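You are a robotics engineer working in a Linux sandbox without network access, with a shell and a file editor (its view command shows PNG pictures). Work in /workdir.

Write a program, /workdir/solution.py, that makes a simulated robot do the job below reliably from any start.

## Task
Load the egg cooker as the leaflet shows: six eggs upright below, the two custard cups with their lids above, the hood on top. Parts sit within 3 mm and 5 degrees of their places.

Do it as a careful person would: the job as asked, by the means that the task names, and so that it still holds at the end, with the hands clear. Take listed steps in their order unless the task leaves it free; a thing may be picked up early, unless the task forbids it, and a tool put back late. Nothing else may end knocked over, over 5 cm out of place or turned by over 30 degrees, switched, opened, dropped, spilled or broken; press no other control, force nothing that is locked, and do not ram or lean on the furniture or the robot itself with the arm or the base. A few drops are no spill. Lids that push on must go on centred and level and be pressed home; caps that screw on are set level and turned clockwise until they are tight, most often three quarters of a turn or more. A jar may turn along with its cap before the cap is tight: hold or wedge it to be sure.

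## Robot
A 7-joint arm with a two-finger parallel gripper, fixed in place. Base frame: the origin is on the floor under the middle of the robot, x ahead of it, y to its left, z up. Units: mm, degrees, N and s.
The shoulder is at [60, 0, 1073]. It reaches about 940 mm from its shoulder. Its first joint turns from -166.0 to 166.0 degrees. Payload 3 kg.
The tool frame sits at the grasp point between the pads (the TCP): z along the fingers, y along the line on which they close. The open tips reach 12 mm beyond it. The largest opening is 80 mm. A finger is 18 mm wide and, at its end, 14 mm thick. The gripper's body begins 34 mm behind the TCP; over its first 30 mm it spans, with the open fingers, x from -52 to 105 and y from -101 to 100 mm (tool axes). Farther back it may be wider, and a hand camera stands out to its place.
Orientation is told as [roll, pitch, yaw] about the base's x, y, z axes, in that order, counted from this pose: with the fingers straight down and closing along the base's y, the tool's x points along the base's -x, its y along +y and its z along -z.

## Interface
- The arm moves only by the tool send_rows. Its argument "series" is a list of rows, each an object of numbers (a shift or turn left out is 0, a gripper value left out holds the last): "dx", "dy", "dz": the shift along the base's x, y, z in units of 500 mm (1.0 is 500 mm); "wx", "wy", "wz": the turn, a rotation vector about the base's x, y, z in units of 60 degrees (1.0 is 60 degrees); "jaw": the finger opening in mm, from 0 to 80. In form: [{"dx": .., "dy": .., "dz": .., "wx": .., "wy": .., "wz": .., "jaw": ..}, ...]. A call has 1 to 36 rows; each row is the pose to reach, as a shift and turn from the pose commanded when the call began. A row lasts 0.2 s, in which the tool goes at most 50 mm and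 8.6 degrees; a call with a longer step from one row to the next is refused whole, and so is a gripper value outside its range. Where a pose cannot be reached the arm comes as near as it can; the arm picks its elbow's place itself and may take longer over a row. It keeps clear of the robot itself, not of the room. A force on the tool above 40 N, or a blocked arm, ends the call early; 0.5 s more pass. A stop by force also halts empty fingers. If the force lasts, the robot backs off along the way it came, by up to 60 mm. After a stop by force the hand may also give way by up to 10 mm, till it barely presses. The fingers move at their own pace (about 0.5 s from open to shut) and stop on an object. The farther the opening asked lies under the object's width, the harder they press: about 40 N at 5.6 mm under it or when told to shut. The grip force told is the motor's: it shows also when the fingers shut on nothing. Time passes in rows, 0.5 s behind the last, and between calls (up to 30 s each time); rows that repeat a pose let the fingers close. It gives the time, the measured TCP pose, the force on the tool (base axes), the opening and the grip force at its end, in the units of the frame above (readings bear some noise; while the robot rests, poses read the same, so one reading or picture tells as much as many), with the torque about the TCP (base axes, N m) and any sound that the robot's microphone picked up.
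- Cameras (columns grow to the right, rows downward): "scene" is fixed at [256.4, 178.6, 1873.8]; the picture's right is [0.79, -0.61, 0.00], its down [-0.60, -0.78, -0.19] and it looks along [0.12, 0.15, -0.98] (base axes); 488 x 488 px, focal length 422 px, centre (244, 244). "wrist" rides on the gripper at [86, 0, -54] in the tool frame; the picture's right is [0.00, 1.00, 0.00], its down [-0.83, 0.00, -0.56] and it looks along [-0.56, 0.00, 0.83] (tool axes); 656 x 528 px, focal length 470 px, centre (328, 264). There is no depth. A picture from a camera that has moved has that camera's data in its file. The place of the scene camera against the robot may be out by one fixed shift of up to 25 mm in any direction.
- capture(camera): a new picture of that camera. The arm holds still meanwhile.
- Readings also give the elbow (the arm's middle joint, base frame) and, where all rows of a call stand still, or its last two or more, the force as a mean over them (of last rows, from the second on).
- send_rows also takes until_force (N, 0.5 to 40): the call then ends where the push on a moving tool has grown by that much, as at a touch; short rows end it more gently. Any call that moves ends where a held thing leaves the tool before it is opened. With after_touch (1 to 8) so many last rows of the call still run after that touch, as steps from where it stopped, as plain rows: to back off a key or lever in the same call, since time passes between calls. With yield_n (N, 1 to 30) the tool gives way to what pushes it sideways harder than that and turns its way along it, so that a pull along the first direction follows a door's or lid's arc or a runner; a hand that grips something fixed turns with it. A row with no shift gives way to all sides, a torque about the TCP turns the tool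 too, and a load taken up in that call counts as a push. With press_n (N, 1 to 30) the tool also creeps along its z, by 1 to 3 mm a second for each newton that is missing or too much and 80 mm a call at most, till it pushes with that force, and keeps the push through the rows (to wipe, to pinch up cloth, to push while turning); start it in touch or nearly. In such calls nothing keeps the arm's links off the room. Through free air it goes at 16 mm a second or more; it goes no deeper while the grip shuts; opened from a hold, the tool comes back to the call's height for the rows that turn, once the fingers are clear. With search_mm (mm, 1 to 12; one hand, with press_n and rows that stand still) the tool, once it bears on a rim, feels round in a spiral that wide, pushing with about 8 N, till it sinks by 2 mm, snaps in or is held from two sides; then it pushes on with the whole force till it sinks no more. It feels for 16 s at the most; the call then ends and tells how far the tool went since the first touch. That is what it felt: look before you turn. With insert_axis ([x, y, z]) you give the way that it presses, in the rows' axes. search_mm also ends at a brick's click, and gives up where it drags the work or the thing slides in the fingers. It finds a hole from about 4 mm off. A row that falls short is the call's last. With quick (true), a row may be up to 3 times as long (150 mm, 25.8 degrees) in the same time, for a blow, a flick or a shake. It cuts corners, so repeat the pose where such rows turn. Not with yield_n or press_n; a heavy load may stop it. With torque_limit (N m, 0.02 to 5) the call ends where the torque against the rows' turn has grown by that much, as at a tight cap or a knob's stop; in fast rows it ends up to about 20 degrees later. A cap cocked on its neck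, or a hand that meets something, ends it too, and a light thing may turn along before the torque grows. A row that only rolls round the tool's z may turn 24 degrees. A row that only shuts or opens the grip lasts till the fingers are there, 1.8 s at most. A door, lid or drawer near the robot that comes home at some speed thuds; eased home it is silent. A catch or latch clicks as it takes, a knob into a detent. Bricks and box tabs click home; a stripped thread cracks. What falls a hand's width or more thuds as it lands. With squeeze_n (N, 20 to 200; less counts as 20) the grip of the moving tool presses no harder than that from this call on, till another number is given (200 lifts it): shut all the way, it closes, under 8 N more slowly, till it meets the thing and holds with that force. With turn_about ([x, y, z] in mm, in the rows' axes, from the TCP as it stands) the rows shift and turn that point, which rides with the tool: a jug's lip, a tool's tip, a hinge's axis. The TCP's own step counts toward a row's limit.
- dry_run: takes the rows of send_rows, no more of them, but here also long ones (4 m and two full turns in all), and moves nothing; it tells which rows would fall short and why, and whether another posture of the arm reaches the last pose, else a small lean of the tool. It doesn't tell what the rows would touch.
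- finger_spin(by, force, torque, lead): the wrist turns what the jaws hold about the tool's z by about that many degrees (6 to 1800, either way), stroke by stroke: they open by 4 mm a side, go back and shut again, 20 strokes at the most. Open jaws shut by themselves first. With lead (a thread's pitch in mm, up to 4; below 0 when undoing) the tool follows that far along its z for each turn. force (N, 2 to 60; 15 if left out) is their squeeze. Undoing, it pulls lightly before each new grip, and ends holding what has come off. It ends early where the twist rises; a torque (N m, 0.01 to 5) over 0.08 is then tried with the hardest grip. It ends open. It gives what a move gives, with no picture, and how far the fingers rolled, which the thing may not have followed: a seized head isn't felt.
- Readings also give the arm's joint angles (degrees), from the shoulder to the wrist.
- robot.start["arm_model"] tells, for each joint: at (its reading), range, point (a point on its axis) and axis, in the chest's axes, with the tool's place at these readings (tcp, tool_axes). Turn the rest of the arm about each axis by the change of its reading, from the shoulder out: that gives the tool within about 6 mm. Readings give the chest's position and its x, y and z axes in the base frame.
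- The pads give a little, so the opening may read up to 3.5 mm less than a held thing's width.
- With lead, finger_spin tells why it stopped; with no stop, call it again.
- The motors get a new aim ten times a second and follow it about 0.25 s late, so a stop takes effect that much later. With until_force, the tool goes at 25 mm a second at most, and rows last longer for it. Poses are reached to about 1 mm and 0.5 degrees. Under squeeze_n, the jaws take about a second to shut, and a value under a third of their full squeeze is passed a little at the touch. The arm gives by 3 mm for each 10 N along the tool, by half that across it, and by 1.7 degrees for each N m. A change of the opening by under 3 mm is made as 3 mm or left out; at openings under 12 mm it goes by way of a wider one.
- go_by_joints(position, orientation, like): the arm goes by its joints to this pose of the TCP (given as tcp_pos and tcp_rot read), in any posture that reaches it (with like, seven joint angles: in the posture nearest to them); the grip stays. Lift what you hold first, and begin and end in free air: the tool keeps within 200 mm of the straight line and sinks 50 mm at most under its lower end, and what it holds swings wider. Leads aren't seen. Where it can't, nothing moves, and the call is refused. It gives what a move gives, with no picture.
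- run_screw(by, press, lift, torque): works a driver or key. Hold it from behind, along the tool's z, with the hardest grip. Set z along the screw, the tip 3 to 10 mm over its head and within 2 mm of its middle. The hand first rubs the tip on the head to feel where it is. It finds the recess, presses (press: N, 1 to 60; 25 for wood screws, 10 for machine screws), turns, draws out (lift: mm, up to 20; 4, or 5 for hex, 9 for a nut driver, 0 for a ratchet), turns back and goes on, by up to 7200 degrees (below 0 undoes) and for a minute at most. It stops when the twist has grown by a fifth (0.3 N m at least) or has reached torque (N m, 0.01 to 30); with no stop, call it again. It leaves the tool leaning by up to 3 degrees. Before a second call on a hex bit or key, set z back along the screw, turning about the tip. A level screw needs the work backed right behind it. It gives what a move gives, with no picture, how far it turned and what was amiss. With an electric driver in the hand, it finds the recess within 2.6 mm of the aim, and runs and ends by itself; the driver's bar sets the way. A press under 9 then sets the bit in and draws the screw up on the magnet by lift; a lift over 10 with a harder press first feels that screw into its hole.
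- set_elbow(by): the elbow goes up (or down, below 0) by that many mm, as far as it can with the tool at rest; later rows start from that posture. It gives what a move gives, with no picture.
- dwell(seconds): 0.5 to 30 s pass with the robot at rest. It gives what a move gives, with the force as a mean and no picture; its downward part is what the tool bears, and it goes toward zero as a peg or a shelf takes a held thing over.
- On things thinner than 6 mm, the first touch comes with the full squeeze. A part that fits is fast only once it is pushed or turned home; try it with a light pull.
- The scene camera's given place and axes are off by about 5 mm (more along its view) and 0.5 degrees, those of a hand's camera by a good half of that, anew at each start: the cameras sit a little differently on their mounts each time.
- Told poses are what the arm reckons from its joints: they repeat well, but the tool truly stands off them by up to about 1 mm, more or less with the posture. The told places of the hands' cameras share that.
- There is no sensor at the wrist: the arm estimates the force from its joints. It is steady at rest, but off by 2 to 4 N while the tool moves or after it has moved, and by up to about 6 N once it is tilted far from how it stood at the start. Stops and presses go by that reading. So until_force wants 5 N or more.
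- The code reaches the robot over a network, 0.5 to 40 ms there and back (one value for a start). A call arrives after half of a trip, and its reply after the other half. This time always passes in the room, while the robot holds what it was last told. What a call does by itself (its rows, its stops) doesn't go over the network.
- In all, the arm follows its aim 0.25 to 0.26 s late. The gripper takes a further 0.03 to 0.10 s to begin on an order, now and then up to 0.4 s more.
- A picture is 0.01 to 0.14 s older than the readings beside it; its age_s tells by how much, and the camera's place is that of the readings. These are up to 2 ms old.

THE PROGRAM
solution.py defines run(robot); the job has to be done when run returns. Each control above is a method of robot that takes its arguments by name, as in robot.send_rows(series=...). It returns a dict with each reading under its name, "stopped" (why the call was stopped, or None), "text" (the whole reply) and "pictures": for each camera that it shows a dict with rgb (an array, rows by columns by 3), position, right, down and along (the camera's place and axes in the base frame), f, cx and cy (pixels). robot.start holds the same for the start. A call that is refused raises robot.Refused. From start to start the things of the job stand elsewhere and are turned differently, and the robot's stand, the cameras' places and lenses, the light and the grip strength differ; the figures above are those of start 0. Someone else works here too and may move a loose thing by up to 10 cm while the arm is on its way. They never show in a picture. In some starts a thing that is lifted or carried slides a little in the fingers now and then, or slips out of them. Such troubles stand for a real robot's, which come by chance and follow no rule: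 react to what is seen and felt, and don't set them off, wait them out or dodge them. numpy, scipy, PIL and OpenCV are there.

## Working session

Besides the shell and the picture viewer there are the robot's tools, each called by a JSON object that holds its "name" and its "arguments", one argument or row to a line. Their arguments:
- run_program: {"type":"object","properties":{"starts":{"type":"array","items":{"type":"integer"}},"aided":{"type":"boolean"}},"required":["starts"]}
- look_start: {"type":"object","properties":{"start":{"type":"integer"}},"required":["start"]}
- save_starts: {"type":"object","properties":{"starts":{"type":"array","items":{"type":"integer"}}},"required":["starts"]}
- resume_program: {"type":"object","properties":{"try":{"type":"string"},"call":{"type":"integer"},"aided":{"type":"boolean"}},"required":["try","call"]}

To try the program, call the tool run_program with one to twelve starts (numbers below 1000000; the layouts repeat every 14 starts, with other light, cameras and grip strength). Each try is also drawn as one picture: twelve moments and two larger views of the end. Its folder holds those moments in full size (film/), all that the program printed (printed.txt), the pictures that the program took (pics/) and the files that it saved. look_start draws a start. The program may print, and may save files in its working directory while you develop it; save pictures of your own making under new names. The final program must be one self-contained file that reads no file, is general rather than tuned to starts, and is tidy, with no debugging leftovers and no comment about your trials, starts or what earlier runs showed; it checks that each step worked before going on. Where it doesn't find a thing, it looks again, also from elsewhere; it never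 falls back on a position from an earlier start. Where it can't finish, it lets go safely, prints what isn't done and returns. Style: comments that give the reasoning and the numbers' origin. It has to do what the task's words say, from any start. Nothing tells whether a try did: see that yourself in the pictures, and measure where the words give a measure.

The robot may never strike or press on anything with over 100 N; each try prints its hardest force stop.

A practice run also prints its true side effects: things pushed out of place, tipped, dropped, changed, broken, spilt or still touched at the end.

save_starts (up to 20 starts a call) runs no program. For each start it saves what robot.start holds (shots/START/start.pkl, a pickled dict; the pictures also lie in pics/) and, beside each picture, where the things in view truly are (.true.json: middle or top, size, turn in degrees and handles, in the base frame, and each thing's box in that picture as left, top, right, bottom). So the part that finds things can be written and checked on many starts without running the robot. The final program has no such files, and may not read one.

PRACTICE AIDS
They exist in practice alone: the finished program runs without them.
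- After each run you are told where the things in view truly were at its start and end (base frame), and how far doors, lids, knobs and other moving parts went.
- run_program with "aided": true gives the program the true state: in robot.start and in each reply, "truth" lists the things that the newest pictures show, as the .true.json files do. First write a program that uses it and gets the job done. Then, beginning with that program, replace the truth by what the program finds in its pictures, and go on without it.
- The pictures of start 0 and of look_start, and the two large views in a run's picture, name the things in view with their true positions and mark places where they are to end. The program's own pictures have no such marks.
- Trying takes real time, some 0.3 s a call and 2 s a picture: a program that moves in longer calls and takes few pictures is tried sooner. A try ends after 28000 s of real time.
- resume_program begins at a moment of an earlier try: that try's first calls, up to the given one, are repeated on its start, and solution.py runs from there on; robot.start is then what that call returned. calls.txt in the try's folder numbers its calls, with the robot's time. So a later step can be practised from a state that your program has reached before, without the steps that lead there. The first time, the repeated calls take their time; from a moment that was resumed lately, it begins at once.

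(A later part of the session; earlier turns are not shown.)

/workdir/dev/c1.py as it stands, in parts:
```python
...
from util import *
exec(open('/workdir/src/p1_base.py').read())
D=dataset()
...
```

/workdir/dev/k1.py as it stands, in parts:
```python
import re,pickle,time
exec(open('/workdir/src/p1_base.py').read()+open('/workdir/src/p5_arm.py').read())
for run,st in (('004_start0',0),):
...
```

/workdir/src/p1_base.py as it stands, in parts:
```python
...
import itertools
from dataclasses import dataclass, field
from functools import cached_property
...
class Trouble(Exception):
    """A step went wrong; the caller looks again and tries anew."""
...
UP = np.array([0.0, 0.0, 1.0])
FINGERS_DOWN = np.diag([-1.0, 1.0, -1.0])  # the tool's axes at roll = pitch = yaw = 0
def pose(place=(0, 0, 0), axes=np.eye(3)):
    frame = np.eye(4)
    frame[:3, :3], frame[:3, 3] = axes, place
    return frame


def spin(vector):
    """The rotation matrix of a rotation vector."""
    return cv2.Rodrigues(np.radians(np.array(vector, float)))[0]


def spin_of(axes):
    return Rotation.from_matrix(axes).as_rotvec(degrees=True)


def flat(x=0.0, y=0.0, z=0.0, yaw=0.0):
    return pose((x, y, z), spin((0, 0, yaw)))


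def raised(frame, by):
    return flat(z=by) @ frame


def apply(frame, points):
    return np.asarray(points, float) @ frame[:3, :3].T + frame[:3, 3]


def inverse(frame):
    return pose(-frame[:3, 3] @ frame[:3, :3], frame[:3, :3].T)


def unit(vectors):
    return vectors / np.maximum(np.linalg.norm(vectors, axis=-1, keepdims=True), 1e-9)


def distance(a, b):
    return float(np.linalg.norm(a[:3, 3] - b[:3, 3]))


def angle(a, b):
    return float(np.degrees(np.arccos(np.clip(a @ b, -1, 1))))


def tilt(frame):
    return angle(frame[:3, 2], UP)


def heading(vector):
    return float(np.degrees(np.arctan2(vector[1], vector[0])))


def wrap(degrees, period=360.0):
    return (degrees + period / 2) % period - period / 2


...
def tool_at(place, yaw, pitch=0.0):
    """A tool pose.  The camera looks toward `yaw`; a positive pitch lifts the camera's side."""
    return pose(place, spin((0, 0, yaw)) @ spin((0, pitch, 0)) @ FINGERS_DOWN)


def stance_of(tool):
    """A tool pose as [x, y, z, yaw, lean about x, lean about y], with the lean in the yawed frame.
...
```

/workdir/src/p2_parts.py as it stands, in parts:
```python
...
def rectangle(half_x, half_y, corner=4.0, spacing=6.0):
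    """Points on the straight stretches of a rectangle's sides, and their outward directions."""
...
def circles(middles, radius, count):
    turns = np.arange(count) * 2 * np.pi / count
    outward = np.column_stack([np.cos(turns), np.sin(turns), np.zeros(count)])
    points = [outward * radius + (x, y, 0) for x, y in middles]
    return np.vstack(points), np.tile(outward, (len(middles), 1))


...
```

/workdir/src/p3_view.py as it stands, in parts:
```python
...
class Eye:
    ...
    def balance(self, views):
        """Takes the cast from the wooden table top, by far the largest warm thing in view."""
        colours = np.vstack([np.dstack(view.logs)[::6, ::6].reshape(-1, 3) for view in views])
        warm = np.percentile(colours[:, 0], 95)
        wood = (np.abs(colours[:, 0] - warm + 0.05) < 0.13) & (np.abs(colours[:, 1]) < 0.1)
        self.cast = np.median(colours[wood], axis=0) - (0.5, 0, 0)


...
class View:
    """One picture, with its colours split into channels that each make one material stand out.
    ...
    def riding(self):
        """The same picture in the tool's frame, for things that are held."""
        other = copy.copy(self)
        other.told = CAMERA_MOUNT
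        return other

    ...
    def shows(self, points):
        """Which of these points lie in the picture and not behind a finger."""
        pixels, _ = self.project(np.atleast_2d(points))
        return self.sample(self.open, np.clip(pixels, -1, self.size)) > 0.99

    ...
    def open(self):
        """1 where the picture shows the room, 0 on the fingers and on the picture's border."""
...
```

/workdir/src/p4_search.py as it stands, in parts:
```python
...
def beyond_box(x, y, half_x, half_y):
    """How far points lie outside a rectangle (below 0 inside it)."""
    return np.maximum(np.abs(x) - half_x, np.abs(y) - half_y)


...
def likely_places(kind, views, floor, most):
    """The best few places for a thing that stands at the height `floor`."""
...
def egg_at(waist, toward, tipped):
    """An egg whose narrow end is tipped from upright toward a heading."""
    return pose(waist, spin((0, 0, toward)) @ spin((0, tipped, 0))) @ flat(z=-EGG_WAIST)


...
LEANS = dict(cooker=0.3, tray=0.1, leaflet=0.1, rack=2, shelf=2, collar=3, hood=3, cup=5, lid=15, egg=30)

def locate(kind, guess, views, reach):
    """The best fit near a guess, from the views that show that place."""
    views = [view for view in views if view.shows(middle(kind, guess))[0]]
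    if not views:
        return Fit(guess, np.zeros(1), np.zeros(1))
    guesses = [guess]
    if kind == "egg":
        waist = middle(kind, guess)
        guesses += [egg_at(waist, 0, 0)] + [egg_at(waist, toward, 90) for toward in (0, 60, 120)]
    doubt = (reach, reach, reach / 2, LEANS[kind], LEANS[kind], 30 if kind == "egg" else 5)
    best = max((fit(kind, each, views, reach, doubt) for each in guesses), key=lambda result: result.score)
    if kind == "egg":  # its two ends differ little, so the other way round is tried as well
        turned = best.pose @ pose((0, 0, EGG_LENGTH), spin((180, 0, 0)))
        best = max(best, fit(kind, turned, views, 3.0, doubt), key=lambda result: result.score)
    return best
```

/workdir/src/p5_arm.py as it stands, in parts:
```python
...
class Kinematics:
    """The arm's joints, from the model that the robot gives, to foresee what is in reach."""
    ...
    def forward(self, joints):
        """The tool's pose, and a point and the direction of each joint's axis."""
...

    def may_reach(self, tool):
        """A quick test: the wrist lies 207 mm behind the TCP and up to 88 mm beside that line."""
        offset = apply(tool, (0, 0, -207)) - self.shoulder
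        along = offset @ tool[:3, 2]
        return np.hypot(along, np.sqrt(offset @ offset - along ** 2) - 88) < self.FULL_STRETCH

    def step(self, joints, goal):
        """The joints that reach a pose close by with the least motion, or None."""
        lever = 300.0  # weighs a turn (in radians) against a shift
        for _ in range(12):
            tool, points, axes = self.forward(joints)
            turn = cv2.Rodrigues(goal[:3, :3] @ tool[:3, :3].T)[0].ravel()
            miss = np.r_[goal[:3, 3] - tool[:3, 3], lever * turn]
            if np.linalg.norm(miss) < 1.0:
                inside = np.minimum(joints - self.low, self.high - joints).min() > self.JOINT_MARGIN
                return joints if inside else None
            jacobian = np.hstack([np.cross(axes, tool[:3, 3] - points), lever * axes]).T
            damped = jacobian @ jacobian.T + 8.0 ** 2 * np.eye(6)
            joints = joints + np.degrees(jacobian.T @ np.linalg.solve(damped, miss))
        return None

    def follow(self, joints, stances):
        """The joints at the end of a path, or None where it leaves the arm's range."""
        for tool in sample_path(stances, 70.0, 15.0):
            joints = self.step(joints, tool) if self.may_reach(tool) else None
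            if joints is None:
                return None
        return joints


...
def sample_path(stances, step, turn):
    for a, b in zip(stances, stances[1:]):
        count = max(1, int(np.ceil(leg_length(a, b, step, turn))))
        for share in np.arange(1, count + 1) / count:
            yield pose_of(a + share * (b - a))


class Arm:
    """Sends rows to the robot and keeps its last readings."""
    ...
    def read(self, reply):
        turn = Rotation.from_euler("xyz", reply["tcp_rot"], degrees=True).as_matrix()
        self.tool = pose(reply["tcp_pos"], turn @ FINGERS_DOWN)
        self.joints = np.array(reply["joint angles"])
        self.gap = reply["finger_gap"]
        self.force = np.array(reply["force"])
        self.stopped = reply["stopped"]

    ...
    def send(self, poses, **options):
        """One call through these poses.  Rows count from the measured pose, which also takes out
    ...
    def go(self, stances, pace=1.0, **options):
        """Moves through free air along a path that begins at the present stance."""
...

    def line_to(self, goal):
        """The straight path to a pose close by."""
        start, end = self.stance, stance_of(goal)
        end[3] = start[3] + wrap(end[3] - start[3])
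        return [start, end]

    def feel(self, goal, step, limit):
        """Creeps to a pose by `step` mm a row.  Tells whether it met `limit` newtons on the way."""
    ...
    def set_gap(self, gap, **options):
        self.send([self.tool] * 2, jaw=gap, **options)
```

```bash
cd /workdir; python - <<'E'
s=open('src/p4_search.py').read()
i=s.index('def locate(')
s=s[:i]+'''def locate(kind, guess, views, reach):
    """The best fit near a guess, from the views that show that place."""
    views = [view for view in views if view.shows(middle(kind, guess))[0]]
    if not views:
        return Fit(guess, np.zeros(1), np.zeros(1))
    doubt = (reach, reach, reach / 2, LEANS[kind], LEANS[kind], 30 if kind == "egg" else 5)
    best = fit(kind, guess, views, reach, doubt)
    if kind == "egg":
        # It may stand or lie any way, and its ends differ little; it takes clear evidence to change its attitude.
        waist = middle(kind, best.pose)
        for other in [egg_at(waist, 0, 0), *(egg_at(waist, toward, 90) for toward in (0, 60, 120)), None]:
            other = best.pose @ pose((0, 0, EGG_LENGTH), spin((180, 0, 0))) if other is None else other
            rival = fit(kind, other, views, 5.0, doubt)
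            best = rival if rival.score > best.score + 0.03 else best
        best.pose = egg_at(middle(kind, best.pose), heading(best.pose[:3, 2]), tilt(best.pose))
    return best


@dataclass(eq=False)
class Thing:
    kind: str
    pose: np.ndarray
    loaded: bool = False  # seen in its place in the cooker

    @property
    def middle(self):
        return middle(self.kind, self.pose)


# What is to be found, in the order of search, and the share of an outline that must show to believe it.
COUNTS = dict(cooker=1, leaflet=1, rack=1, shelf=1, hood=1, tray=1, cup=2, lid=2, egg=6, collar=1)
LEAST_SCORE = dict(cooker=0.5, leaflet=0.45, rack=0.6, shelf=0.6, hood=0.35, tray=0.0, cup=0.4, lid=0.45, egg=0.35, collar=0.35)
SMALL = ("egg", "cup", "lid")


class Table:
    """What is known of the things on the table."""

    def __init__(self):
        self.things = []
        self.floor = 748.0  # the board's top; a first guess, till the cooker has been measured

    def all(self, kind, loaded=None):
        return [thing for thing in self.things if thing.kind == kind and loaded in (None, thing.loaded)]

    def one(self, kind):
        return self.all(kind)[0]

    def missing(self):
        return [kind for kind, count in COUNTS.items() if len(self.all(kind)) < count]

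    def taken(self, kind, frame, others):
        """Whether another thing is where this one would be; that also rules out the leaflet's drawings."""
        spot = middle(kind, frame)
        for other in others:
            x, y, _ = apply(inverse(other.pose), spot)
            if other.kind == "leaflet":
                inside = y > 0 and abs(x) < LEAFLET_HALF + 0.3 * y
            elif other.kind in SMALL:
                inside = kind in SMALL and np.linalg.norm(spot - other.middle) < (36 if kind == other.kind else 24)
            else:
                inside = beyond_box(x, y, 95, 63) < (20 if kind not in SMALL else -np.inf)
            if inside:
                return True
        return False

    def update(self, views, kinds=tuple(COUNTS), floor=None):
        """Refits the loose things in view, and searches for those that are missing or not where they were.

        Returns the things that the views confirm.
        """
        seen, doubtful = [], []
        for thing in self.things:
            if thing.loaded or thing.kind not in kinds:
                continue
            result = locate(thing.kind, thing.pose, views, 5.0)
            if result.score > max(LEAST_SCORE[thing.kind], 0.25):
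                thing.pose = result.pose
                seen.append(thing)
            elif thing.kind != "tray" and any(view.shows(thing.middle)[0] for view in views):
                doubtful.append(thing)
        for kind in kinds:
            stale = [thing for thing in doubtful if thing.kind == kind]
            if not stale and kind not in self.missing():
                continue
            for guess in likely_places(kind, views, floor or self.floor, COUNTS[kind] + 5):
                settled = [thing for thing in self.things if thing not in stale]
                if sum(thing.kind == kind for thing in settled) == COUNTS[kind]:
                    break
                if self.taken(kind, guess, settled):
                    continue
                result = locate(kind, guess, views, 10.0)
                if result.score < LEAST_SCORE[kind] or self.taken(kind, result.pose, settled):
                    continue
                # Things are moved by 10 cm at most, so a stale one nearby is this one.
                near = sorted((thing for thing in stale if distance(thing.pose, result.pose) < 140),
                              key=lambda thing: distance(thing.pose, result.pose))
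                if near:
                    near[0].pose = result.pose
                    stale.remove(near[0])
                    seen.append(near[0])
                elif kind in self.missing():
                    self.things.append(Thing(kind, result.pose))
                    seen.append(self.things[-1])
        return seen


'''
open('src/p4_search.py','w').write(s)
E
cat > src/p6_plan.py <<'E'
# ----------------------------------------------------------------------------------------------
# Planning: where the hand fits, how to grip, and the way there
# ----------------------------------------------------------------------------------------------

def walls(half_x, half_y, thickness, top):
    half = thickness / 2
    return ([(side * (half_x - half), 0, top, half, half_y, 0, 0) for side in (-1, 1)]
            + [(0, side * (half_y - half), top, half_x, half, 0, 0) for side in (-1, 1)])


# Things as obstacles: (x, y, top, half length, half width, radius, dome).  Each is a rectangle, grown
# sideways by the radius and all round by the dome, and solid down to the table.  So where the hand
# is clear, it is also clear all the way up.
SOLIDS = dict(
    cooker=[(0, 0, 50, 107, 75, 0, 0), *walls(107, 75, 12, 60), (0, 0, 50, 14, 87, 0, 0)],  # the last is its knob
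    rack=[(0, 0, PLATE, 95, 63, 0, 0), (0, 0, 42, 14, 3, 0, 0)],
    shelf=[(0, 0, 10, 97, 65, 0, 0), (0, 0, 36, 14, 3, 0, 0)],
    collar=[*walls(101, 69, 3, 63), *walls(101, 69, 9, 52)],
    hood=[(0, 0, 70, 97, 65, 0, 0), (0, 0, 91, 25, 6, 0, 0)],
    cup=[(0, 0, 40, 0, 0, 28, 0)],
    lid=[(0, 0, 11, 0, 0, 28.5, 0), (0, 0, 26, 0, 0, 8, 0)],
    egg=[(0, 0, z, 0, 0, 0, radius) for z, radius in ((19, 19.5), (25, 21.5), (33, 19.7), (41, 15.3))],
    tray=[(0, 0, TRAY_TOP, 96, 65, 0, 0)],
    leaflet=[(0, LEAFLET_LEAN * z + 100, z + 25, LEAFLET_HALF + 5, 100, 0, 0) for z in np.arange(0, LEAFLET_HEIGHT, 25)],
)


def solids_of(kind, frame):
    """A thing's solids where it stands, each with the cosine and sine of its turn added."""
    solids = np.array(SOLIDS[kind], float)
    solids[:, :3] = apply(frame, solids[:, :3])
    solids[:, 2] += solids[:, 3:5] @ np.abs(frame[2, :2]) + solids[:, 5] * np.hypot(*frame[2, :2])
    yaw = np.radians(heading(frame[:3, 0]))
    return np.column_stack([solids, np.tile((np.cos(yaw), np.sin(yaw)), (len(solids), 1))])


def beside(points, solids):
    """How far each point lies from each solid's outline, as seen from above."""
    x, y, _, half_x, half_y, radius, _, cos, sin = solids.T
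    dx, dy = points[:, :1] - x, points[:, 1:2] - y
    out_x = np.maximum(np.abs(cos * dx + sin * dy) - half_x, 0)
    out_y = np.maximum(np.abs(cos * dy - sin * dx) - half_y, 0)
    return np.maximum(np.sqrt(out_x ** 2 + out_y ** 2) - radius, 0)


def clearance(points, solids):
    above = np.maximum(points[:, 2:] - solids[:, 2], 0)
    return (np.sqrt(beside(points, solids) ** 2 + above ** 2) - solids[:, 6]).min(axis=1)


def box_points(*spans, spacing=14.0):
    """Points on the faces of a box that is given by its spans along x, y and z."""
    grid = np.array(list(itertools.product(*(np.linspace(*span, int(np.ptp(span) / spacing) + 2) for span in spans))))
    return grid[((grid == grid.min(axis=0)) | (grid == grid.max(axis=0))).any(axis=1)]


# The hand in the tool's frame, from the robot's description and from touching the table with it leaning.
HAND_BODY = np.vstack([
    box_points((-22, 22), (-102, 102), (-100, -34)),  # palm
    box_points((-52, -30), (-20, 20), (-90, -44)),  # plug behind the palm
    box_points((72, 106), (-20, 20), (-90, -50)), box_points((20, 80), (-10, 10), (-100, -72)),  # camera and bracket
    *(circles([(0, 0)], 55, 10)[0] + (0, 0, z) for z in range(-290, -100, 35)),  # wrist
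    *(circles([(0, 0)], 90, 16)[0] + (0, 0, z) for z in (-115, -170)),  # guiding handle
])


def finger_points(gap):
    """The fingers are 14 mm thick at the tip and 26 mm at the palm."""
    levels = ((12, 9, 14), (4, 9, 14), (-5, 9, 16), (-16, 10, 20), (-30, 11, 26))
    return np.array([(x * half, side * (gap / 2 + share * thick), z) for z, half, thick in levels
                     for x in (-1, 0, 1) for share in (0, 0.5, 1) for side in (-1, 1)])


def load_points(kind):
    """The lowest and widest parts of a thing that is carried."""
    if kind == "egg":
        return np.vstack([circles([(0, 0)], radius, 10)[0] + (0, 0, z) for radius, z in EGG_PROFILE[::45]])
    return circles([(0, 0)], 28.5, 16)[0] if kind in SMALL else rectangle(101, 69, 0, 12)[0]


@dataclass
class Grip:
    tool: np.ndarray  # in the thing's frame
    width: float  # of the thing between the pads
    gap: float  # to come in and to let go with
    cost: float = 0.0


PITCHES = (0, 10, -10, 20, -20, 30, -30, 40, -40)
ALL_ROUND = np.arange(0, 360, 15)


def tip_depth(pitch):
    """How far the fingertips reach below the TCP."""
    return 12 * np.cos(np.radians(pitch)) + 9 * abs(np.sin(np.radians(pitch)))


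def part_grips(kind):
    """The ways to take anything but an egg.  The hand may pitch about the line on which the fingers close."""
    grips = []
    for pitch in PITCHES:
        tips = tip_depth(pitch)
        # Each way is (place, yaws, width, cost); the tips stay 2 mm over what is under them.
        if kind in ("rack", "shelf"):
            ways = [((0, 0, 30 if kind == "rack" else 26), (0, 180), 6, 0)]
        elif kind == "hood":
            ways = [((0, 0, 72 + tips), (0, 180), 12, 0), ((0, 0, 72 + tips), (90, 270), 50, 2)]
        elif kind == "collar":  # across wall and ledge; in the cooker, the inner finger has room between the eggs
            ways = [((x, side * 64.5, 49), (0, 180), 9, abs(x) / 60) for x in (-31, 0, 31) for side in (-1, 1)]
            ways += [((side * 96.5, 0, 49), (90, 270), 9, 1) for side in (-1, 1)]
        elif kind == "cup":
            ways = [((0, 0, 32), ALL_ROUND, 56, 0)]
        else:
            ways = [((0, 0, 12.5 + tips), ALL_ROUND, 16, 0)]
        for place, yaws, width, cost in ways:
            for yaw in yaws:
                tool = tool_at(place, yaw, pitch)
                if clearance(apply(tool, HAND_BODY), solids_of(kind, pose())).min() > 5:
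                    grips += [Grip(tool, width, width + 14, cost), Grip(tool, width, width + 7, cost + 1)]
    return grips


def egg_grips(egg, yaws, pitches):
    """Grips across the waist, with yaws counted from the way that the narrow end points.

    A standing egg is taken square to its axis, a tipped one with the fingers closing level.  The TCP
    stays a little behind the waist, to keep the fingertips off the plate that the egg sits in.
    """
    tipped = tilt(egg.pose) if tilt(egg.pose) > 20 else 0
    level = inverse(egg_at((0, 0, 0), 0, tipped))
    grips = []
    for yaw, pitch in itertools.product(yaws, pitches):
        tool = level @ tool_at((0, 0, 0), yaw, pitch) @ flat(z=-4)
        width = np.ptp(EGG_PROFILE[:, 1] * tool[2, 1] + np.outer((-1, 1), EGG_PROFILE[:, 0]) * np.hypot(*tool[:2, 1]))
        grips += [Grip(tool, width, width + 10), Grip(tool, width, width + 6, 1)]
    return grips


def nested(tipped):
    """The pose of an egg that rests in a hole at the origin, with its narrow end tipped toward x."""
    egg = egg_at((0, 0, 0), 0, tipped)
    section = apply(egg, [(side * radius, 0, z) for radius, z in EGG_PROFILE for side in (-1, 1)])
    section = section[np.argsort(section[:, 2])]
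    low, high = np.minimum.accumulate(section[:, 0]), np.maximum.accumulate(section[:, 0])
    rim = np.argmax(high - low >= 2 * HOLE_RADIUS)
    return flat(-(low[rim] + high[rim]) / 2, 0, -section[rim, 2]) @ egg


class Planner:
    """Plans among the things as they are known now, leaving out the one that is being handled."""

    def __init__(self, kinematics, table, handled=None):
        self.kinematics, self.handled = kinematics, handled
        self.solids = np.vstack([(0, 0, table.floor, 2000, 2000, 0, 0, 1, 0)]
                                + [solids_of(thing.kind, thing.pose) for thing in table.things if thing is not handled])
        self.costs = {}

    def stance(self, tool):
        """The last joint lets the yaw range from 119 degrees right of the arm's bearing to 209 left."""
        stance = stance_of(tool)
        straight = heading(stance[:3] - self.kinematics.shoulder) + 45
        stance[3] = straight + wrap(stance[3] - straight)
        return stance

    def cost(self, tool, gap):
        """How awkward a pose is: 0 if roomy, upright and easily reached, infinite if it can't be taken."""
        key = (np.round(tool * 50).astype(int).tobytes(), gap)
        if key not in self.costs:
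            self.costs[key] = self.judge(tool, gap)
        return self.costs[key]

    def judge(self, tool, gap):
        stance, lean, slack = self.stance(tool), angle(tool[:3, 2], -UP), self.kinematics.slack(tool)
        twist = abs(stance[3] - heading(stance[:3] - self.kinematics.shoulder) - 45)
        if lean > 50 or twist > 150 or slack < 0:
            return np.inf
        near = self.solids[beside(tool[None, :3, 3], self.solids)[0] < 150 + 5 * lean]
        # The least room, and the room that is as good as more, is 1.5 and 7 mm for the fingers, 6 and 25 for the rest.
        pinch = max((7 - clearance(apply(tool, finger_points(gap)), near).min()) / 5.5,
                    (25 - clearance(apply(tool, HAND_BODY), near).min()) / 19, 0)
        if pinch > 1:
            return np.inf
        return 4 * pinch ** 2 + (lean / 25) ** 2 + (twist / 130) ** 4 + max(1 - slack / 40, 0) ** 2 * 3

    def route(self, joints, start, goal, gap, load=None):
        """A path up, across and down, and the joints at its end, or None.

        `load` is the handled thing's pose in the tool's frame.  It passes 25 mm over everything, as it
        may slide in the fingers, and the hand passes 15 mm over.
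        """
        points = np.vstack([HAND_BODY[::2], finger_points(gap)])
        if load is not None:
            points = np.vstack([points, apply(load, load_points(self.handled.kind)) + 10 * goal[2, :3] * -1])
        start, end = self.stance(start), self.stance(goal)
        inward = np.r_[unit(self.kinematics.shoulder[:2] - (start + end)[:2] / 2), np.zeros(4)]
        ways = []
        for detour in (0, 100, 200):  # toward the robot, round the leaflet
            across = np.array([start, *([(start + end) / 2 + detour * inward] if detour else []), end])
            across[:, 2] = max(start[2], end[2])
            rise = 0.0
            for tool in sample_path([across[0], *across], 25.0, 10.0):
                placed = apply(tool, points)
                under = beside(placed, self.solids) < self.solids[:, 6] + 15
                rise = max(rise, ((self.solids[:, 2] + self.solids[:, 6] + 15 - placed[:, 2:]) * under).max())
            across[:, 2] += rise
            ways.append((rise + detour, [start, *across, end]))
            if rise < 150:
                break
        for _, path in sorted(ways, key=lambda way: way[0]):
            reached = self.kinematics.follow(joints, path)
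            if reached is not None and clearance(self.kinematics.forearm(reached), self.solids).min() > 75:
                return path, reached
        return None

    def best_seat(self, joints, start, grip, seats, bound=np.inf):
        """The cost and the pose of the handiest seat that the gripped thing can be taken to, or None."""
        costs = [self.cost(seat @ grip.tool, grip.gap) for seat in seats]
        for index in np.argsort(costs)[:6]:
            if costs[index] < bound and self.route(joints, start, seats[index] @ grip.tool, grip.width, inverse(grip.tool)):
                return costs[index], seats[index]
        return None

    def best_grip(self, joints, start, grips, seats):
        """The grip that is handiest at both ends of the move, or None."""
        picks = [grip.cost + self.cost(self.handled.pose @ grip.tool, grip.gap) for grip in grips]
        totals = [pick + min(self.cost(seat @ grip.tool, grip.gap) for seat in seats) if pick < np.inf else pick
                  for pick, grip in zip(picks, grips)]
        for index in np.argsort(totals)[:40]:
            tool = self.handled.pose @ grips[index].tool
            there = totals[index] < np.inf and self.route(joints, start, tool, grips[index].gap)
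            if there and self.best_seat(there[1], tool, grips[index], seats):
                return grips[index]
        return None


E
python - <<'E'
s=open('/workdir/src/p5_arm.py').read()
i=s.index('    def may_reach'); j=s.index('    def step(')
s=s[:i]+'''    def slack(self, tool):
        """How far a pose is short of full stretch.  The wrist lies 207 mm behind the TCP and 88 mm beside that line."""
        offset = apply(tool, (0, 0, -207)) - self.shoulder
        along = offset @ tool[:3, 2]
        return self.FULL_STRETCH - np.hypot(along, np.sqrt(offset @ offset - along ** 2) - 88)

    def forearm(self, joints):
        """Points along the middle of the arm, from the elbow to the wrist."""
        points = self.forward(joints)[1]
        return np.linspace(points[3], points[5], 8)

'''+s[j:]
s=s.replace("if self.may_reach(tool) else None","if self.slack(tool) > 0 else None")
open('/workdir/src/p5_arm.py','w').write(s)
E
cd dev; python - <<'E'
from lib import *
st=pickle.load(open('../shots/0/start.pkl','rb')); K=Kinematics(st); print(K.points); print(nested(0)[:3,3],middle('egg',nested(45)),middle('egg',nested(90)),len(HAND_BODY))
for k in('rack','collar','hood','cup','lid'): print(k,len(part_grips(k)))
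p=st['pictures']['scene']; print(p.keys())
E
```

```text
[[  60.     0.  1072.9]
 [  60.     0.  1072.9]
 [  19.4 -164.5 1339.6]
 [  25.8  -94.9 1383.5]
 [  84.1  276.3 1269.2]
 [  84.1  276.3 1269.2]
 [  99.1  363.1 1162.2]]
[  0.     0.   -11.38] [ 2.24  0.   14.45] [-1.85  0.   16.35] 578
rack 36
collar 160
hood 68
cup 432
lid 432
dict_keys(['position', 'right', 'down', 'along', 'f', 'cx', 'cy', 'age_s', 'rgb'])
```

```bash
cd /workdir; cat > src/p7_job.py <<'E'
# ----------------------------------------------------------------------------------------------
# The job
# ----------------------------------------------------------------------------------------------

ORDER = ("rack", "egg", "collar", "shelf", "cup", "lid", "hood")
CAMERA_DIP = 55.8  # how steeply the camera looks down while the fingers are upright
WIDE_OPEN = 80.0
HOVER = 70.0  # at this height over its grip, a thing is in the middle of the picture

# The squeeze in N: the least that the jaws give for what is frail, more where a thing's weight has a lever.
SQUEEZE = dict(rack=60, egg=20, collar=60, shelf=60, cup=30, lid=40, hood=60)
# How high over its seat a part is measured in the fingers: clear of all that it must then pass.
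LAST_LOOK = dict(rack=30, egg=55, collar=60, shelf=28, cup=48, lid=22, hood=78)


def vantage(target, reach, yaw, elevation):
    """The tool pose from which the camera has the target in the middle of its picture."""
    tool = tool_at((0, 0, 0), yaw, elevation - CAMERA_DIP)
    camera = tool @ CAMERA_MOUNT
    return pose(target - reach * camera[:3, 2] - camera[:3, 3], tool[:3, :3])


def turned_seats(seat, kind):
    return [seat @ flat(yaw=yaw) for yaw in (ALL_ROUND if kind in SMALL else (0, 180))]


def misfit(kind, frame, seat):
    """How far a part is off a seat, in mm and in degrees."""
    offset = inverse(seat) @ frame
    turn = 0 if kind in SMALL else abs(wrap(heading(offset[:3, 0]), 180))
    return np.linalg.norm(middle(kind, frame) - middle(kind, seat)), max(turn, tilt(offset))


class Job:
    def __init__(self, robot):
        self.robot, self.arm, self.eye, self.table = robot, Arm(robot), Eye(), Table()
        self.shoulder = self.arm.kinematics.shoulder
        self.held = None

    # ----- Moving and looking

    def planner(self, handled=None):
        return Planner(self.arm.kinematics, self.table, handled)

    def snap(self):
        return View(self.robot.capture(camera="wrist")["pictures"]["wrist"], self.arm.gap, self.eye)

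    def travel(self, goal, planner, grip=None):
        """Goes to a pose with the fingers wide open, or carries a thing there at a gentler pace."""
        gap, load = (grip.width, inverse(grip.tool)) if grip else (WIDE_OPEN, None)
        way = planner.route(self.arm.joints, self.arm.tool, goal, gap, load)
        if way is None:
            raise Trouble("found no way there")
        self.arm.go(way[0], **(dict(pace=0.7) if grip else dict(jaw=WIDE_OPEN)))

    def rise(self, by):
        self.arm.go(self.arm.line_to(raised(self.arm.tool, by)), pace=0.5)

    def look(self, target, reach, turn, elevation):
        """A picture of a point, from as near to the given angle as the arm and the things about allow."""
        planner, options = self.planner(), []
        for aside, steeper, farther in itertools.product((0, 15, -15, 30, -30, 50, -50), (0, 10, -10, -20), (0, 60)):
            tool = vantage(target, reach + farther, heading(target - self.shoulder) + turn + aside, elevation + steeper)
            sight = target + np.outer(np.arange(90, reach, 20), -(tool @ CAMERA_MOUNT)[:3, 2])
            hidden = clearance(sight, planner.solids).min() < 20
            options.append((abs(aside) / 15 + abs(steeper) / 8 + farther / 30 + 4 * hidden, tool))
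        for _, tool in sorted(options, key=lambda option: option[0]):
            if planner.cost(raised(tool, -15), WIDE_OPEN) < np.inf and planner.route(self.arm.joints, self.arm.tool, tool, WIDE_OPEN):
                self.travel(tool, planner)
                return self.snap()
        raise Trouble("found no place to look from")

    def fan(self, bearings, rings):
        """Pictures from high above, going by the joints so that the elbow stays up."""
        self.arm.go(self.arm.line_to(raised(self.arm.tool, max(1120 - self.arm.tool[2, 3], 0))), jaw=WIDE_OPEN)
        if abs(self.arm.joints[0] - bearings[-1]) < abs(self.arm.joints[0] - bearings[0]):
            bearings = bearings[::-1]
        views = []
        for bearing, (radius, reach, elevation) in zip(bearings, itertools.cycle(rings)):
            target = apply(flat(*self.shoulder[:2], self.table.floor, bearing), (radius, 0, 0))
            if self.arm.swing_to(vantage(target, reach, bearing, elevation), bearing):
                views.append(self.snap())
        return views

    def survey(self, wide=False):
        """Pictures of the whole table top.  The scene camera is aimed at it, which gives the bearing."""
        scene = self.robot.start["pictures"]["scene"]
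        place, along = np.array(scene["position"]), np.array(scene["along"])
        bearing = heading(place + along * (self.table.floor - place[2]) / along[2] - self.shoulder)
        if wide:
            return self.fan(bearing + np.arange(-77, 78, 11), ((640, 480, 76), (380, 480, 90), (860, 560, 58)))
        return self.fan(bearing + np.arange(-60, 61, 12), ((480, 520, 86), (760, 560, 68)))

    def get_bearings(self):
        """Finds everything, and calibrates the camera on the cooker and the plates from five sides."""
        views = self.survey()
        self.eye.balance(views)
        landmarks = ("cooker", "leaflet", "rack", "shelf")
        self.table.update(views, landmarks)
        if set(landmarks) & set(self.table.missing()):
            views += self.survey(wide=True)
            self.table.update(views, landmarks)
        if not self.table.all("cooker"):
            raise Trouble("the cooker was not found")
        cooker = self.table.one("cooker")
        close = [self.look(cooker.middle - (0, 0, 20), *how)
                 for how in ((280, 0, 80), (270, -90, 60), (260, 0, 45), (270, 90, 60), (260, 155, 70))]
        things = [thing for thing in self.table.things if thing.kind != "leaflet"]
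        results = fit_together([thing.kind for thing in things], [thing.pose for thing in things], close + views,
                               8.0, (10, 10, 10, 1, 1, 10), calibrate=True)
        if results[0].score < LEAST_SCORE["cooker"]:
            raise Trouble("the cooker could not be measured")
        for thing, result in zip(things, results):
            thing.pose = result.pose
        self.table.floor = cooker.pose[2, 3]
        self.table.update(views + close)

    def search(self, kind):
        """Looks the table over again, and then more widely, till one more loose thing of a kind is known."""
        for wide in (False, True):
            if not self.table.all(kind, loaded=False):
                self.table.update(self.survey(wide))
        if not self.table.all(kind, loaded=False):
            raise Trouble(f"no {kind} was found")

    def study(self, thing):
        """Two close pictures of a thing, which also bring its neighbours up to date."""
        before, small = thing.middle, thing.kind in SMALL
        views = [self.look(before, 190 if small else 300, 45, 52), self.look(before, 280 if small else 350, -20, 72)]
        if thing not in self.table.update(views):
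            self.table.things.remove(thing)
            raise Trouble(f"the {thing.kind} is not where it was")
        if np.linalg.norm(thing.middle - before) > 25:
            raise Trouble(f"the {thing.kind} was moved")
        return views

    # ----- Where things belong

    def seats(self, kind):
        """The places of a kind of part, by the measured poses of the parts that bear it."""
        def on(bearer, places):
            return [thing.pose @ flat(*place) for thing in self.table.all(bearer) if thing.loaded or bearer == "cooker"
                    for place in places]

        if kind == "egg":
            return [hole @ nested(0) for hole in on("rack", [(x, y, PLATE) for x, y in RACK_HOLES])]
        return on(*dict(rack=("cooker", [(0, 0, 46)]), collar=("cooker", [(0, 0, 52)]), shelf=("collar", [(0, 0, 52)]),
                        cup=("shelf", [(-53, 0, PLATE), (53, 0, PLATE)]), lid=("cup", [(0, 0, 34)]),
                        hood=("shelf", [(0, 0, PLATE)]))[kind])

    def vacant(self, thing, seats):
        others = [other.middle for other in self.table.all(thing.kind) if other is not thing]
        return [seat for seat in seats if all(np.linalg.norm(middle(thing.kind, seat) - spot) > 35 for spot in others)]

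    def moves(self, thing):
        """What may be done with a thing, as (grips, seats), the best first."""
        seats = self.vacant(thing, self.seats(thing.kind))
        if thing.kind != "egg":
            yield part_grips(thing.kind), seats
            return
        tipped = tilt(thing.pose)
        grips = egg_grips(thing, (0, 180) if tipped > 20 else ALL_ROUND, PITCHES)
        if tipped < 60:
            # The holes beside the tab are hard to reach once they have neighbours, so they come first.
            yield grips, [seat for seat in seats if distance(seat, self.table.one("rack").pose) < 50]
            yield grips, seats
        # The hand can't turn an egg by 90 degrees so near the table, but a hole holds it half way.
        holes = [tray.pose @ flat(x, y, TRAY_TOP) for tray in self.table.all("tray") for x, y in RACK_HOLES]
        holes += [seat @ inverse(nested(0)) for seat in seats]
        for left in (max(tipped - 55, 0), max(tipped - 30, 0)):
            yield grips, self.vacant(thing, [hole @ flat(yaw=yaw) @ nested(left) for hole in holes for yaw in ALL_ROUND[::2]])
        # Hemmed in, it is first moved as it lies, by any grip that fits.
        yield (egg_grips(thing, ALL_ROUND, (0, 20, -20)),
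               self.vacant(thing, [hole @ flat(yaw=yaw) @ nested(tipped) for hole in holes for yaw in ALL_ROUND[::4]]))

    # ----- Handling

    def pick(self, thing, grip, views):
        """Takes a thing, after a last look from just above.  Returns the grip as it came out."""
        self.travel(raised(thing.pose @ grip.tool, HOVER), self.planner())
        last = self.snap()
        result = fit(thing.kind, thing.pose, views + [last], 3.0, (3, 3, 3, 2, 2, 2))
        if result.agree[-1] < 0.6 * LEAST_SCORE[thing.kind] * result.sought[-1]:
            self.table.update([last])
            raise Trouble(f"the {thing.kind} was moved")
        thing.pose = result.pose
        goal = thing.pose @ grip.tool
        self.arm.send([raised(goal, HOVER)] * 3, jaw=grip.gap)
        if self.arm.feel(goal, 5.0, 12.0):
            raise Trouble(f"the hand touched something on its way down to the {thing.kind}")
        self.held = thing
        self.arm.set_gap(0, squeeze_n=SQUEEZE[thing.kind])
        if not grip.width - 5 < self.arm.gap < grip.width + 3:
            raise Trouble(f"the fingers missed the {thing.kind}")
        # Closing centres the thing between the pads; along them, it is where the arm stopped.
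        error = inverse(goal) @ self.arm.tool
        return replace(grip, tool=grip.tool @ flat(error[0, 3], 0, error[2, 3]))

    def regauge(self, thing, grip):
        """The grip as the camera sees it now, since the thing may have slid."""
        view = self.snap().riding()
        result = fit(thing.kind, inverse(grip.tool), [view], 8.0, (4, 0.5, 4, 1, 2, 0.5))
        return replace(grip, tool=inverse(result.pose)) if result.score > 0.3 else grip

    def put(self, thing, grip, seats):
        """Carries the held thing to the handiest of the seats, sets it down by feel and lets go."""
        planner = self.planner(thing)
        choice = planner.best_seat(self.arm.joints, self.arm.tool, grip, seats)
        if choice is None:
            raise Trouble(f"found no way to the {thing.kind}'s place")
        seat = choice[1]
        self.arm.go(self.arm.line_to(raised(self.arm.tool, 12)), pace=0.15)
        self.travel(raised(seat @ grip.tool, LAST_LOOK[thing.kind]), planner, grip)
        grip = self.regauge(thing, grip)
        goal = seat @ grip.tool
        self.arm.go(self.arm.line_to(raised(goal, LAST_LOOK[thing.kind])), pace=0.2)
        if not self.arm.feel(raised(goal, 14), 5.0, 10.0):
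            self.arm.feel(raised(goal, -4), 1.0, 7.0)
        self.let_go(thing, grip)

    def let_go(self, thing, grip):
        thing.pose = self.arm.tool @ inverse(grip.tool)
        self.arm.set_gap(grip.gap)
        self.held = None
        self.rise(60)

    def inspect(self, thing):
        """Looks at a thing that was set down, and notes whether it sits in a seat."""
        reach = 190 if thing.kind in SMALL else 300
        views = [self.look(thing.middle, reach, turn, 52) for turn in (-40, 45)]
        result = locate(thing.kind, thing.pose, views, 5.0)
        if result.score < LEAST_SCORE[thing.kind]:
            self.table.things.remove(thing)
            raise Trouble(f"the {thing.kind} is not where it was set down")
        thing.pose = result.pose
        shift, turn = min(misfit(thing.kind, thing.pose, seat) for seat in self.seats(thing.kind))
        thing.loaded = shift < 2.3 and turn < 3.5

    def handle(self, thing):
        """One move of a thing toward its place."""
        views = self.study(thing)
        planner = self.planner(thing)
        for grips, seats in self.moves(thing):
            if seats and (thing.kind != "egg" or len(seats) <= 6):
                seats = [each for seat in seats for each in turned_seats(seat, thing.kind)]
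            grip = seats and planner.best_grip(self.arm.joints, self.arm.tool, grips, seats)
            if grip:
                self.put(thing, self.pick(thing, grip, views), seats)
                self.inspect(thing)
                return
        raise Trouble(f"found no way to grip the {thing.kind}")

    def recover(self):
        if self.held:
            self.arm.set_gap(min(self.arm.gap + 10, WIDE_OPEN))
            self.held = None
        self.rise(60)

    def load(self, kind):
        troubles = 0
        for _ in range(3 * COUNTS[kind] + 6):
            if len(self.table.all(kind, loaded=True)) == COUNTS[kind]:
                return
            try:
                self.search(kind)
                loose = sorted(self.table.all(kind, loaded=False), key=lambda thing: tilt(thing.pose) > 20)
                self.handle(loose[0])
            except Trouble as trouble:
                print(trouble)
                self.recover()
        raise Trouble(f"the {kind} could not be loaded")


def run(robot):
    job = Job(robot)
    job.get_bearings()
    for kind in ORDER:
        job.load(kind)
E
python - <<'E'
s=open('/workdir/src/p1_base.py').read().replace("import dataclass, field","import dataclass, field, replace"); open('/workdir/src/p1_base.py','w').write(s)
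s=open('/workdir/src/p5_arm.py').read()
s=s.replace('''    def line_to(''','''    def swing_to(self, goal, bearing):
        """Goes to a pose in free air by the joints, and ends with the elbow up.  Tells whether it could."""
        turn = Rotation.from_matrix(goal[:3, :3] @ FINGERS_DOWN).as_euler("xyz", degrees=True)
        try:
            self.read(self.robot.go_by_joints(position=goal[:3, 3].tolist(), orientation=turn.tolist(),
                                              like=[float(bearing), 0, 0, 90, 0, 90, 0]))
        except self.robot.Refused:
            return False
        if self.stopped:
            raise Trouble(f"the arm was stopped: {self.stopped}")
        return True

    def line_to(''')
open('/workdir/src/p5_arm.py','w').write(s)
E
cat > dev/hook.py <<'E'


# ---- development logging
import pickle, time, traceback
LOG=[]; TRUTH={}
KINDS={'egg rack':'rack','egg':'egg','steam collar':'collar','cup shelf':'shelf','custard cup':'cup','cup lid':'lid','steam hood':'hood'}
SIZE=dict(rack=42,egg=56,collar=63,shelf=36,cup=40,lid=26,hood=91)
np.set_printoptions(precision=1,suppress=True,linewidth=200)
NOTES=open('notes.txt','w')
def note(*a): print(f'[{len(LOG)}|p{Spy.pics}]',*a,file=NOTES,flush=True)
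class Spy:
    pics=0
    def __init__(s,r): s.r=r; s.start=r.start; s.Refused=r.Refused; s.truth=[]
    def __getattr__(s,n):
        def call(**k):
            try: r=getattr(s.r,n)(**k)
            except s.r.Refused as e: note('REFUSED',n,str(e)[:200]); raise
            if n=='capture': Spy.pics+=1; s.truth=r.get('truth',[])
            LOG.append((n,k,{a:b for a,b in r.items() if a!='pictures'}))
            if r.get('stopped'): note('  stop:',str(r['stopped'])[:110],'z %.1f'%r['tcp_pos'][2],r['force'],'gap',r['finger_gap'])
            return r
        return call
def versus(job,kind,frame):
    c=apply(frame,(0,0,SIZE[kind]/2)); T=[t for t in job.robot.truth if KINDS.get(t['name'])==kind]
    if not T: return ''
    t=min(T,key=lambda t:np.linalg.norm(c-t['centre']))
    return f"true-est {np.array(t['centre'])-c} tilt {t['tilt']}/{tilt(frame):.1f}"+('' if kind in SMALL else f" dyaw {wrap(t['yaw']-heading(frame[:,0]),180):.1f}")
def after(cls,name,fn):
    old=getattr(cls,name)
    def new(self,*a,**k):
        try: r=old(self,*a,**k)
        except Trouble as e: note('TROUBLE in',name,e); raise
        fn(self,r,*a,**k); return r
    setattr(cls,name,new)
LAST=[None]; _ft=fit_together
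def fit_together(*a,**k):
    r=_ft(*a,**k); LAST[0]=r[0]; return r
def sc(): return 'sc '+' '.join('%.2f/%d'%(a/max(b,1),b) for a,b in zip(LAST[0].agree,LAST[0].sought))
def state(j): LOG.append(('state',{},dict(things=[(t.kind,t.pose.copy(),t.loaded) for t in j.table.things],eye=copy.deepcopy(j.eye),floor=j.table.floor,pics=Spy.pics)))
after(Job,'get_bearings',lambda j,r:(note('bearings fix',j.eye.fix[:3,3],'floor %.1f'%j.table.floor,'missing',j.table.missing()),state(j)))
after(Job,'study',lambda j,r,t:(note('study',t.kind,t.middle,versus(j,t.kind,t.pose)),state(j)))
after(Job,'pick',lambda j,r,t,g,v:(note(' pick',sc(),'stance',j.arm.stance[3:],'gap %.1f/%.1f'%(j.arm.gap,g.width),'q',j.arm.joints.round().astype(int),versus(j,t.kind,t.pose)),LOG.append(('grip',{},dict(kind=t.kind,grip=r.tool,pics=Spy.pics)))))
after(Job,'regauge',lambda j,r,t,g:note(' hand',sc(),'slid',middle(t.kind,inverse(r.tool))-middle(t.kind,inverse(g.tool)),spin_of(r.tool[:3,:3].T@g.tool[:3,:3]),'gap',j.arm.gap,versus(j,t.kind,j.arm.tool@inverse(r.tool))))
_lg=Job.let_go
def let_go(j,t,g):
    f=j.arm.tool@inverse(g.tool); s=min(j.seats(t.kind),key=lambda s:distance(s,f)); note(' drop off-seat',middle(t.kind,f)-middle(t.kind,s),'stance',j.arm.stance[3:],'force',j.arm.force); _lg(j,t,g)
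Job.let_go=let_go
def _ins(j,r,t):
    s=min(j.seats(t.kind),key=lambda s:distance(s,t.pose)); note(' check',t.loaded,sc(),'off',middle(t.kind,t.pose)-middle(t.kind,s),'%.1f'%misfit(t.kind,t.pose,s)[1],versus(j,t.kind,t.pose)); state(j)
after(Job,'inspect',_ins)
for _n in('put','handle','search','load'): after(Job,_n,lambda *a,**k:None)
_run=run
def run(robot):
    t0=time.process_time()
    try: _run(Spy(robot))
    except Exception: note(traceback.format_exc()); print('CRASH')
    note('cpu %.0f'%(time.process_time()-t0)); pickle.dump(LOG,open('log.pkl','wb'))
E
cat > dev/mk.sh <<'E'
cd /workdir; cat src/p*.py "$@" > solution.py; python -m py_compile solution.py && echo built
E
sh dev/mk.sh dev/hook.py
```

```text
built
```

{"name": "run_program", "arguments": {
  "starts": [0],
  "aided": true
}}

```text
start 0: the program crashed; ended at 787 s after 380 calls; force stops 0; side effects: none; picture: runs/011_start0/film.png
truly, at the start (base frame, mm): egg rack middle [53.0, 583.0, 769.0], turned 142.0 degrees; egg middle [390.0, 185.0, 776.0], turned 98.0 degrees; egg middle [521.0, 199.0, 782.0], turned -45.0 degrees; egg middle [745.0, 99.0, 762.0], turned -3.0 degrees; egg middle [608.0, 375.0, 776.0], turned 108.0 degrees; egg middle [570.0, 6.0, 776.0], turned 46.0 degrees; egg middle [609.0, 111.0, 782.0], turned -45.0 degrees; steam collar middle [233.0, 784.0, 778.0], turned 175.0 degrees; cup shelf middle [310.0, 352.0, 766.0], turned -45.0 degrees; custard cup middle [320.0, 589.0, 768.0], turned -45.0 degrees; cup lid middle [153.0, 403.0, 760.0], turned -122.0 degrees; custard cup middle [510.0, 323.0, 768.0], turned -24.0 degrees; cup lid middle [453.0, 242.0, 761.0], turned 51.0 degrees; steam hood middle [742.0, 288.0, 793.0], turned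 29.0 degrees; black work board middle [380.0, 423.0, 752.0], turned -45.0 degrees; egg cooker middle [420.0, 462.0, 778.0], turned -45.0 degrees
truly, at the end (base frame, mm): egg rack middle [421.0, 465.0, 815.0], turned 135.0 degrees; egg middle [480.0, 157.0, 781.0], turned -10.0 degrees; egg middle [399.0, 443.0, 813.0], turned -90.0 degrees; egg middle [745.0, 99.0, 762.0], turned -3.0 degrees; egg middle [550.0, 366.0, 770.0], turned 98.0 degrees; egg middle [523.0, 201.0, 781.0], turned 62.0 degrees; egg middle [443.0, 487.0, 813.0], turned -90.0 degrees; steam collar middle [233.0, 784.0, 778.0], turned 175.0 degrees; cup shelf middle [309.0, 352.0, 766.0], turned -45.0 degrees; custard cup middle [320.0, 589.0, 768.0], turned -45.0 degrees; cup lid middle [152.0, 403.0, 760.0], turned -122.0 degrees; custard cup middle [510.0, 323.0, 768.0], turned -24.0 degrees; cup lid middle [452.0, 242.0, 761.0], turned 51.0 degrees; steam hood middle [742.0, 288.0, 793.0], turned 29.0 degrees; egg cooker middle [420.0, 462.0, 778.0], turned -45.0 degrees; black work board middle [380.0, 423.0, 752.0], turned -45.0 degrees
the arm was stopped: stopped in row 6: the held thing left the tool; the commanded pose is now the measured one
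the egg was moved
the arm was stopped: stopped in row 6: the held thing left the tool; the commanded pose is now the measured one
found no way to grip the egg
found no way to grip the egg
found no way to grip the egg
found no way to grip the egg
found no way to grip the egg
found no way to grip the egg
found no way to grip the egg
found no way to grip the egg
found no way to grip the egg
found no way to grip the egg
found no way to grip the egg
CRASH
Traceback (most recent call last):
  File "solution.py", line 1508, in run
    note('cpu %.0f'%(time.process_time()-t0)); pickle.dump(LOG,open('log.pkl','wb'))
                                               ~~~~~~~~~~~^^^^^^^^^^^^^^^^^^^^^^^^^^
_pickle.PicklingError: Can't pickle <class '<run_path>.Eye'>: import of module '<run_path>' failed
```

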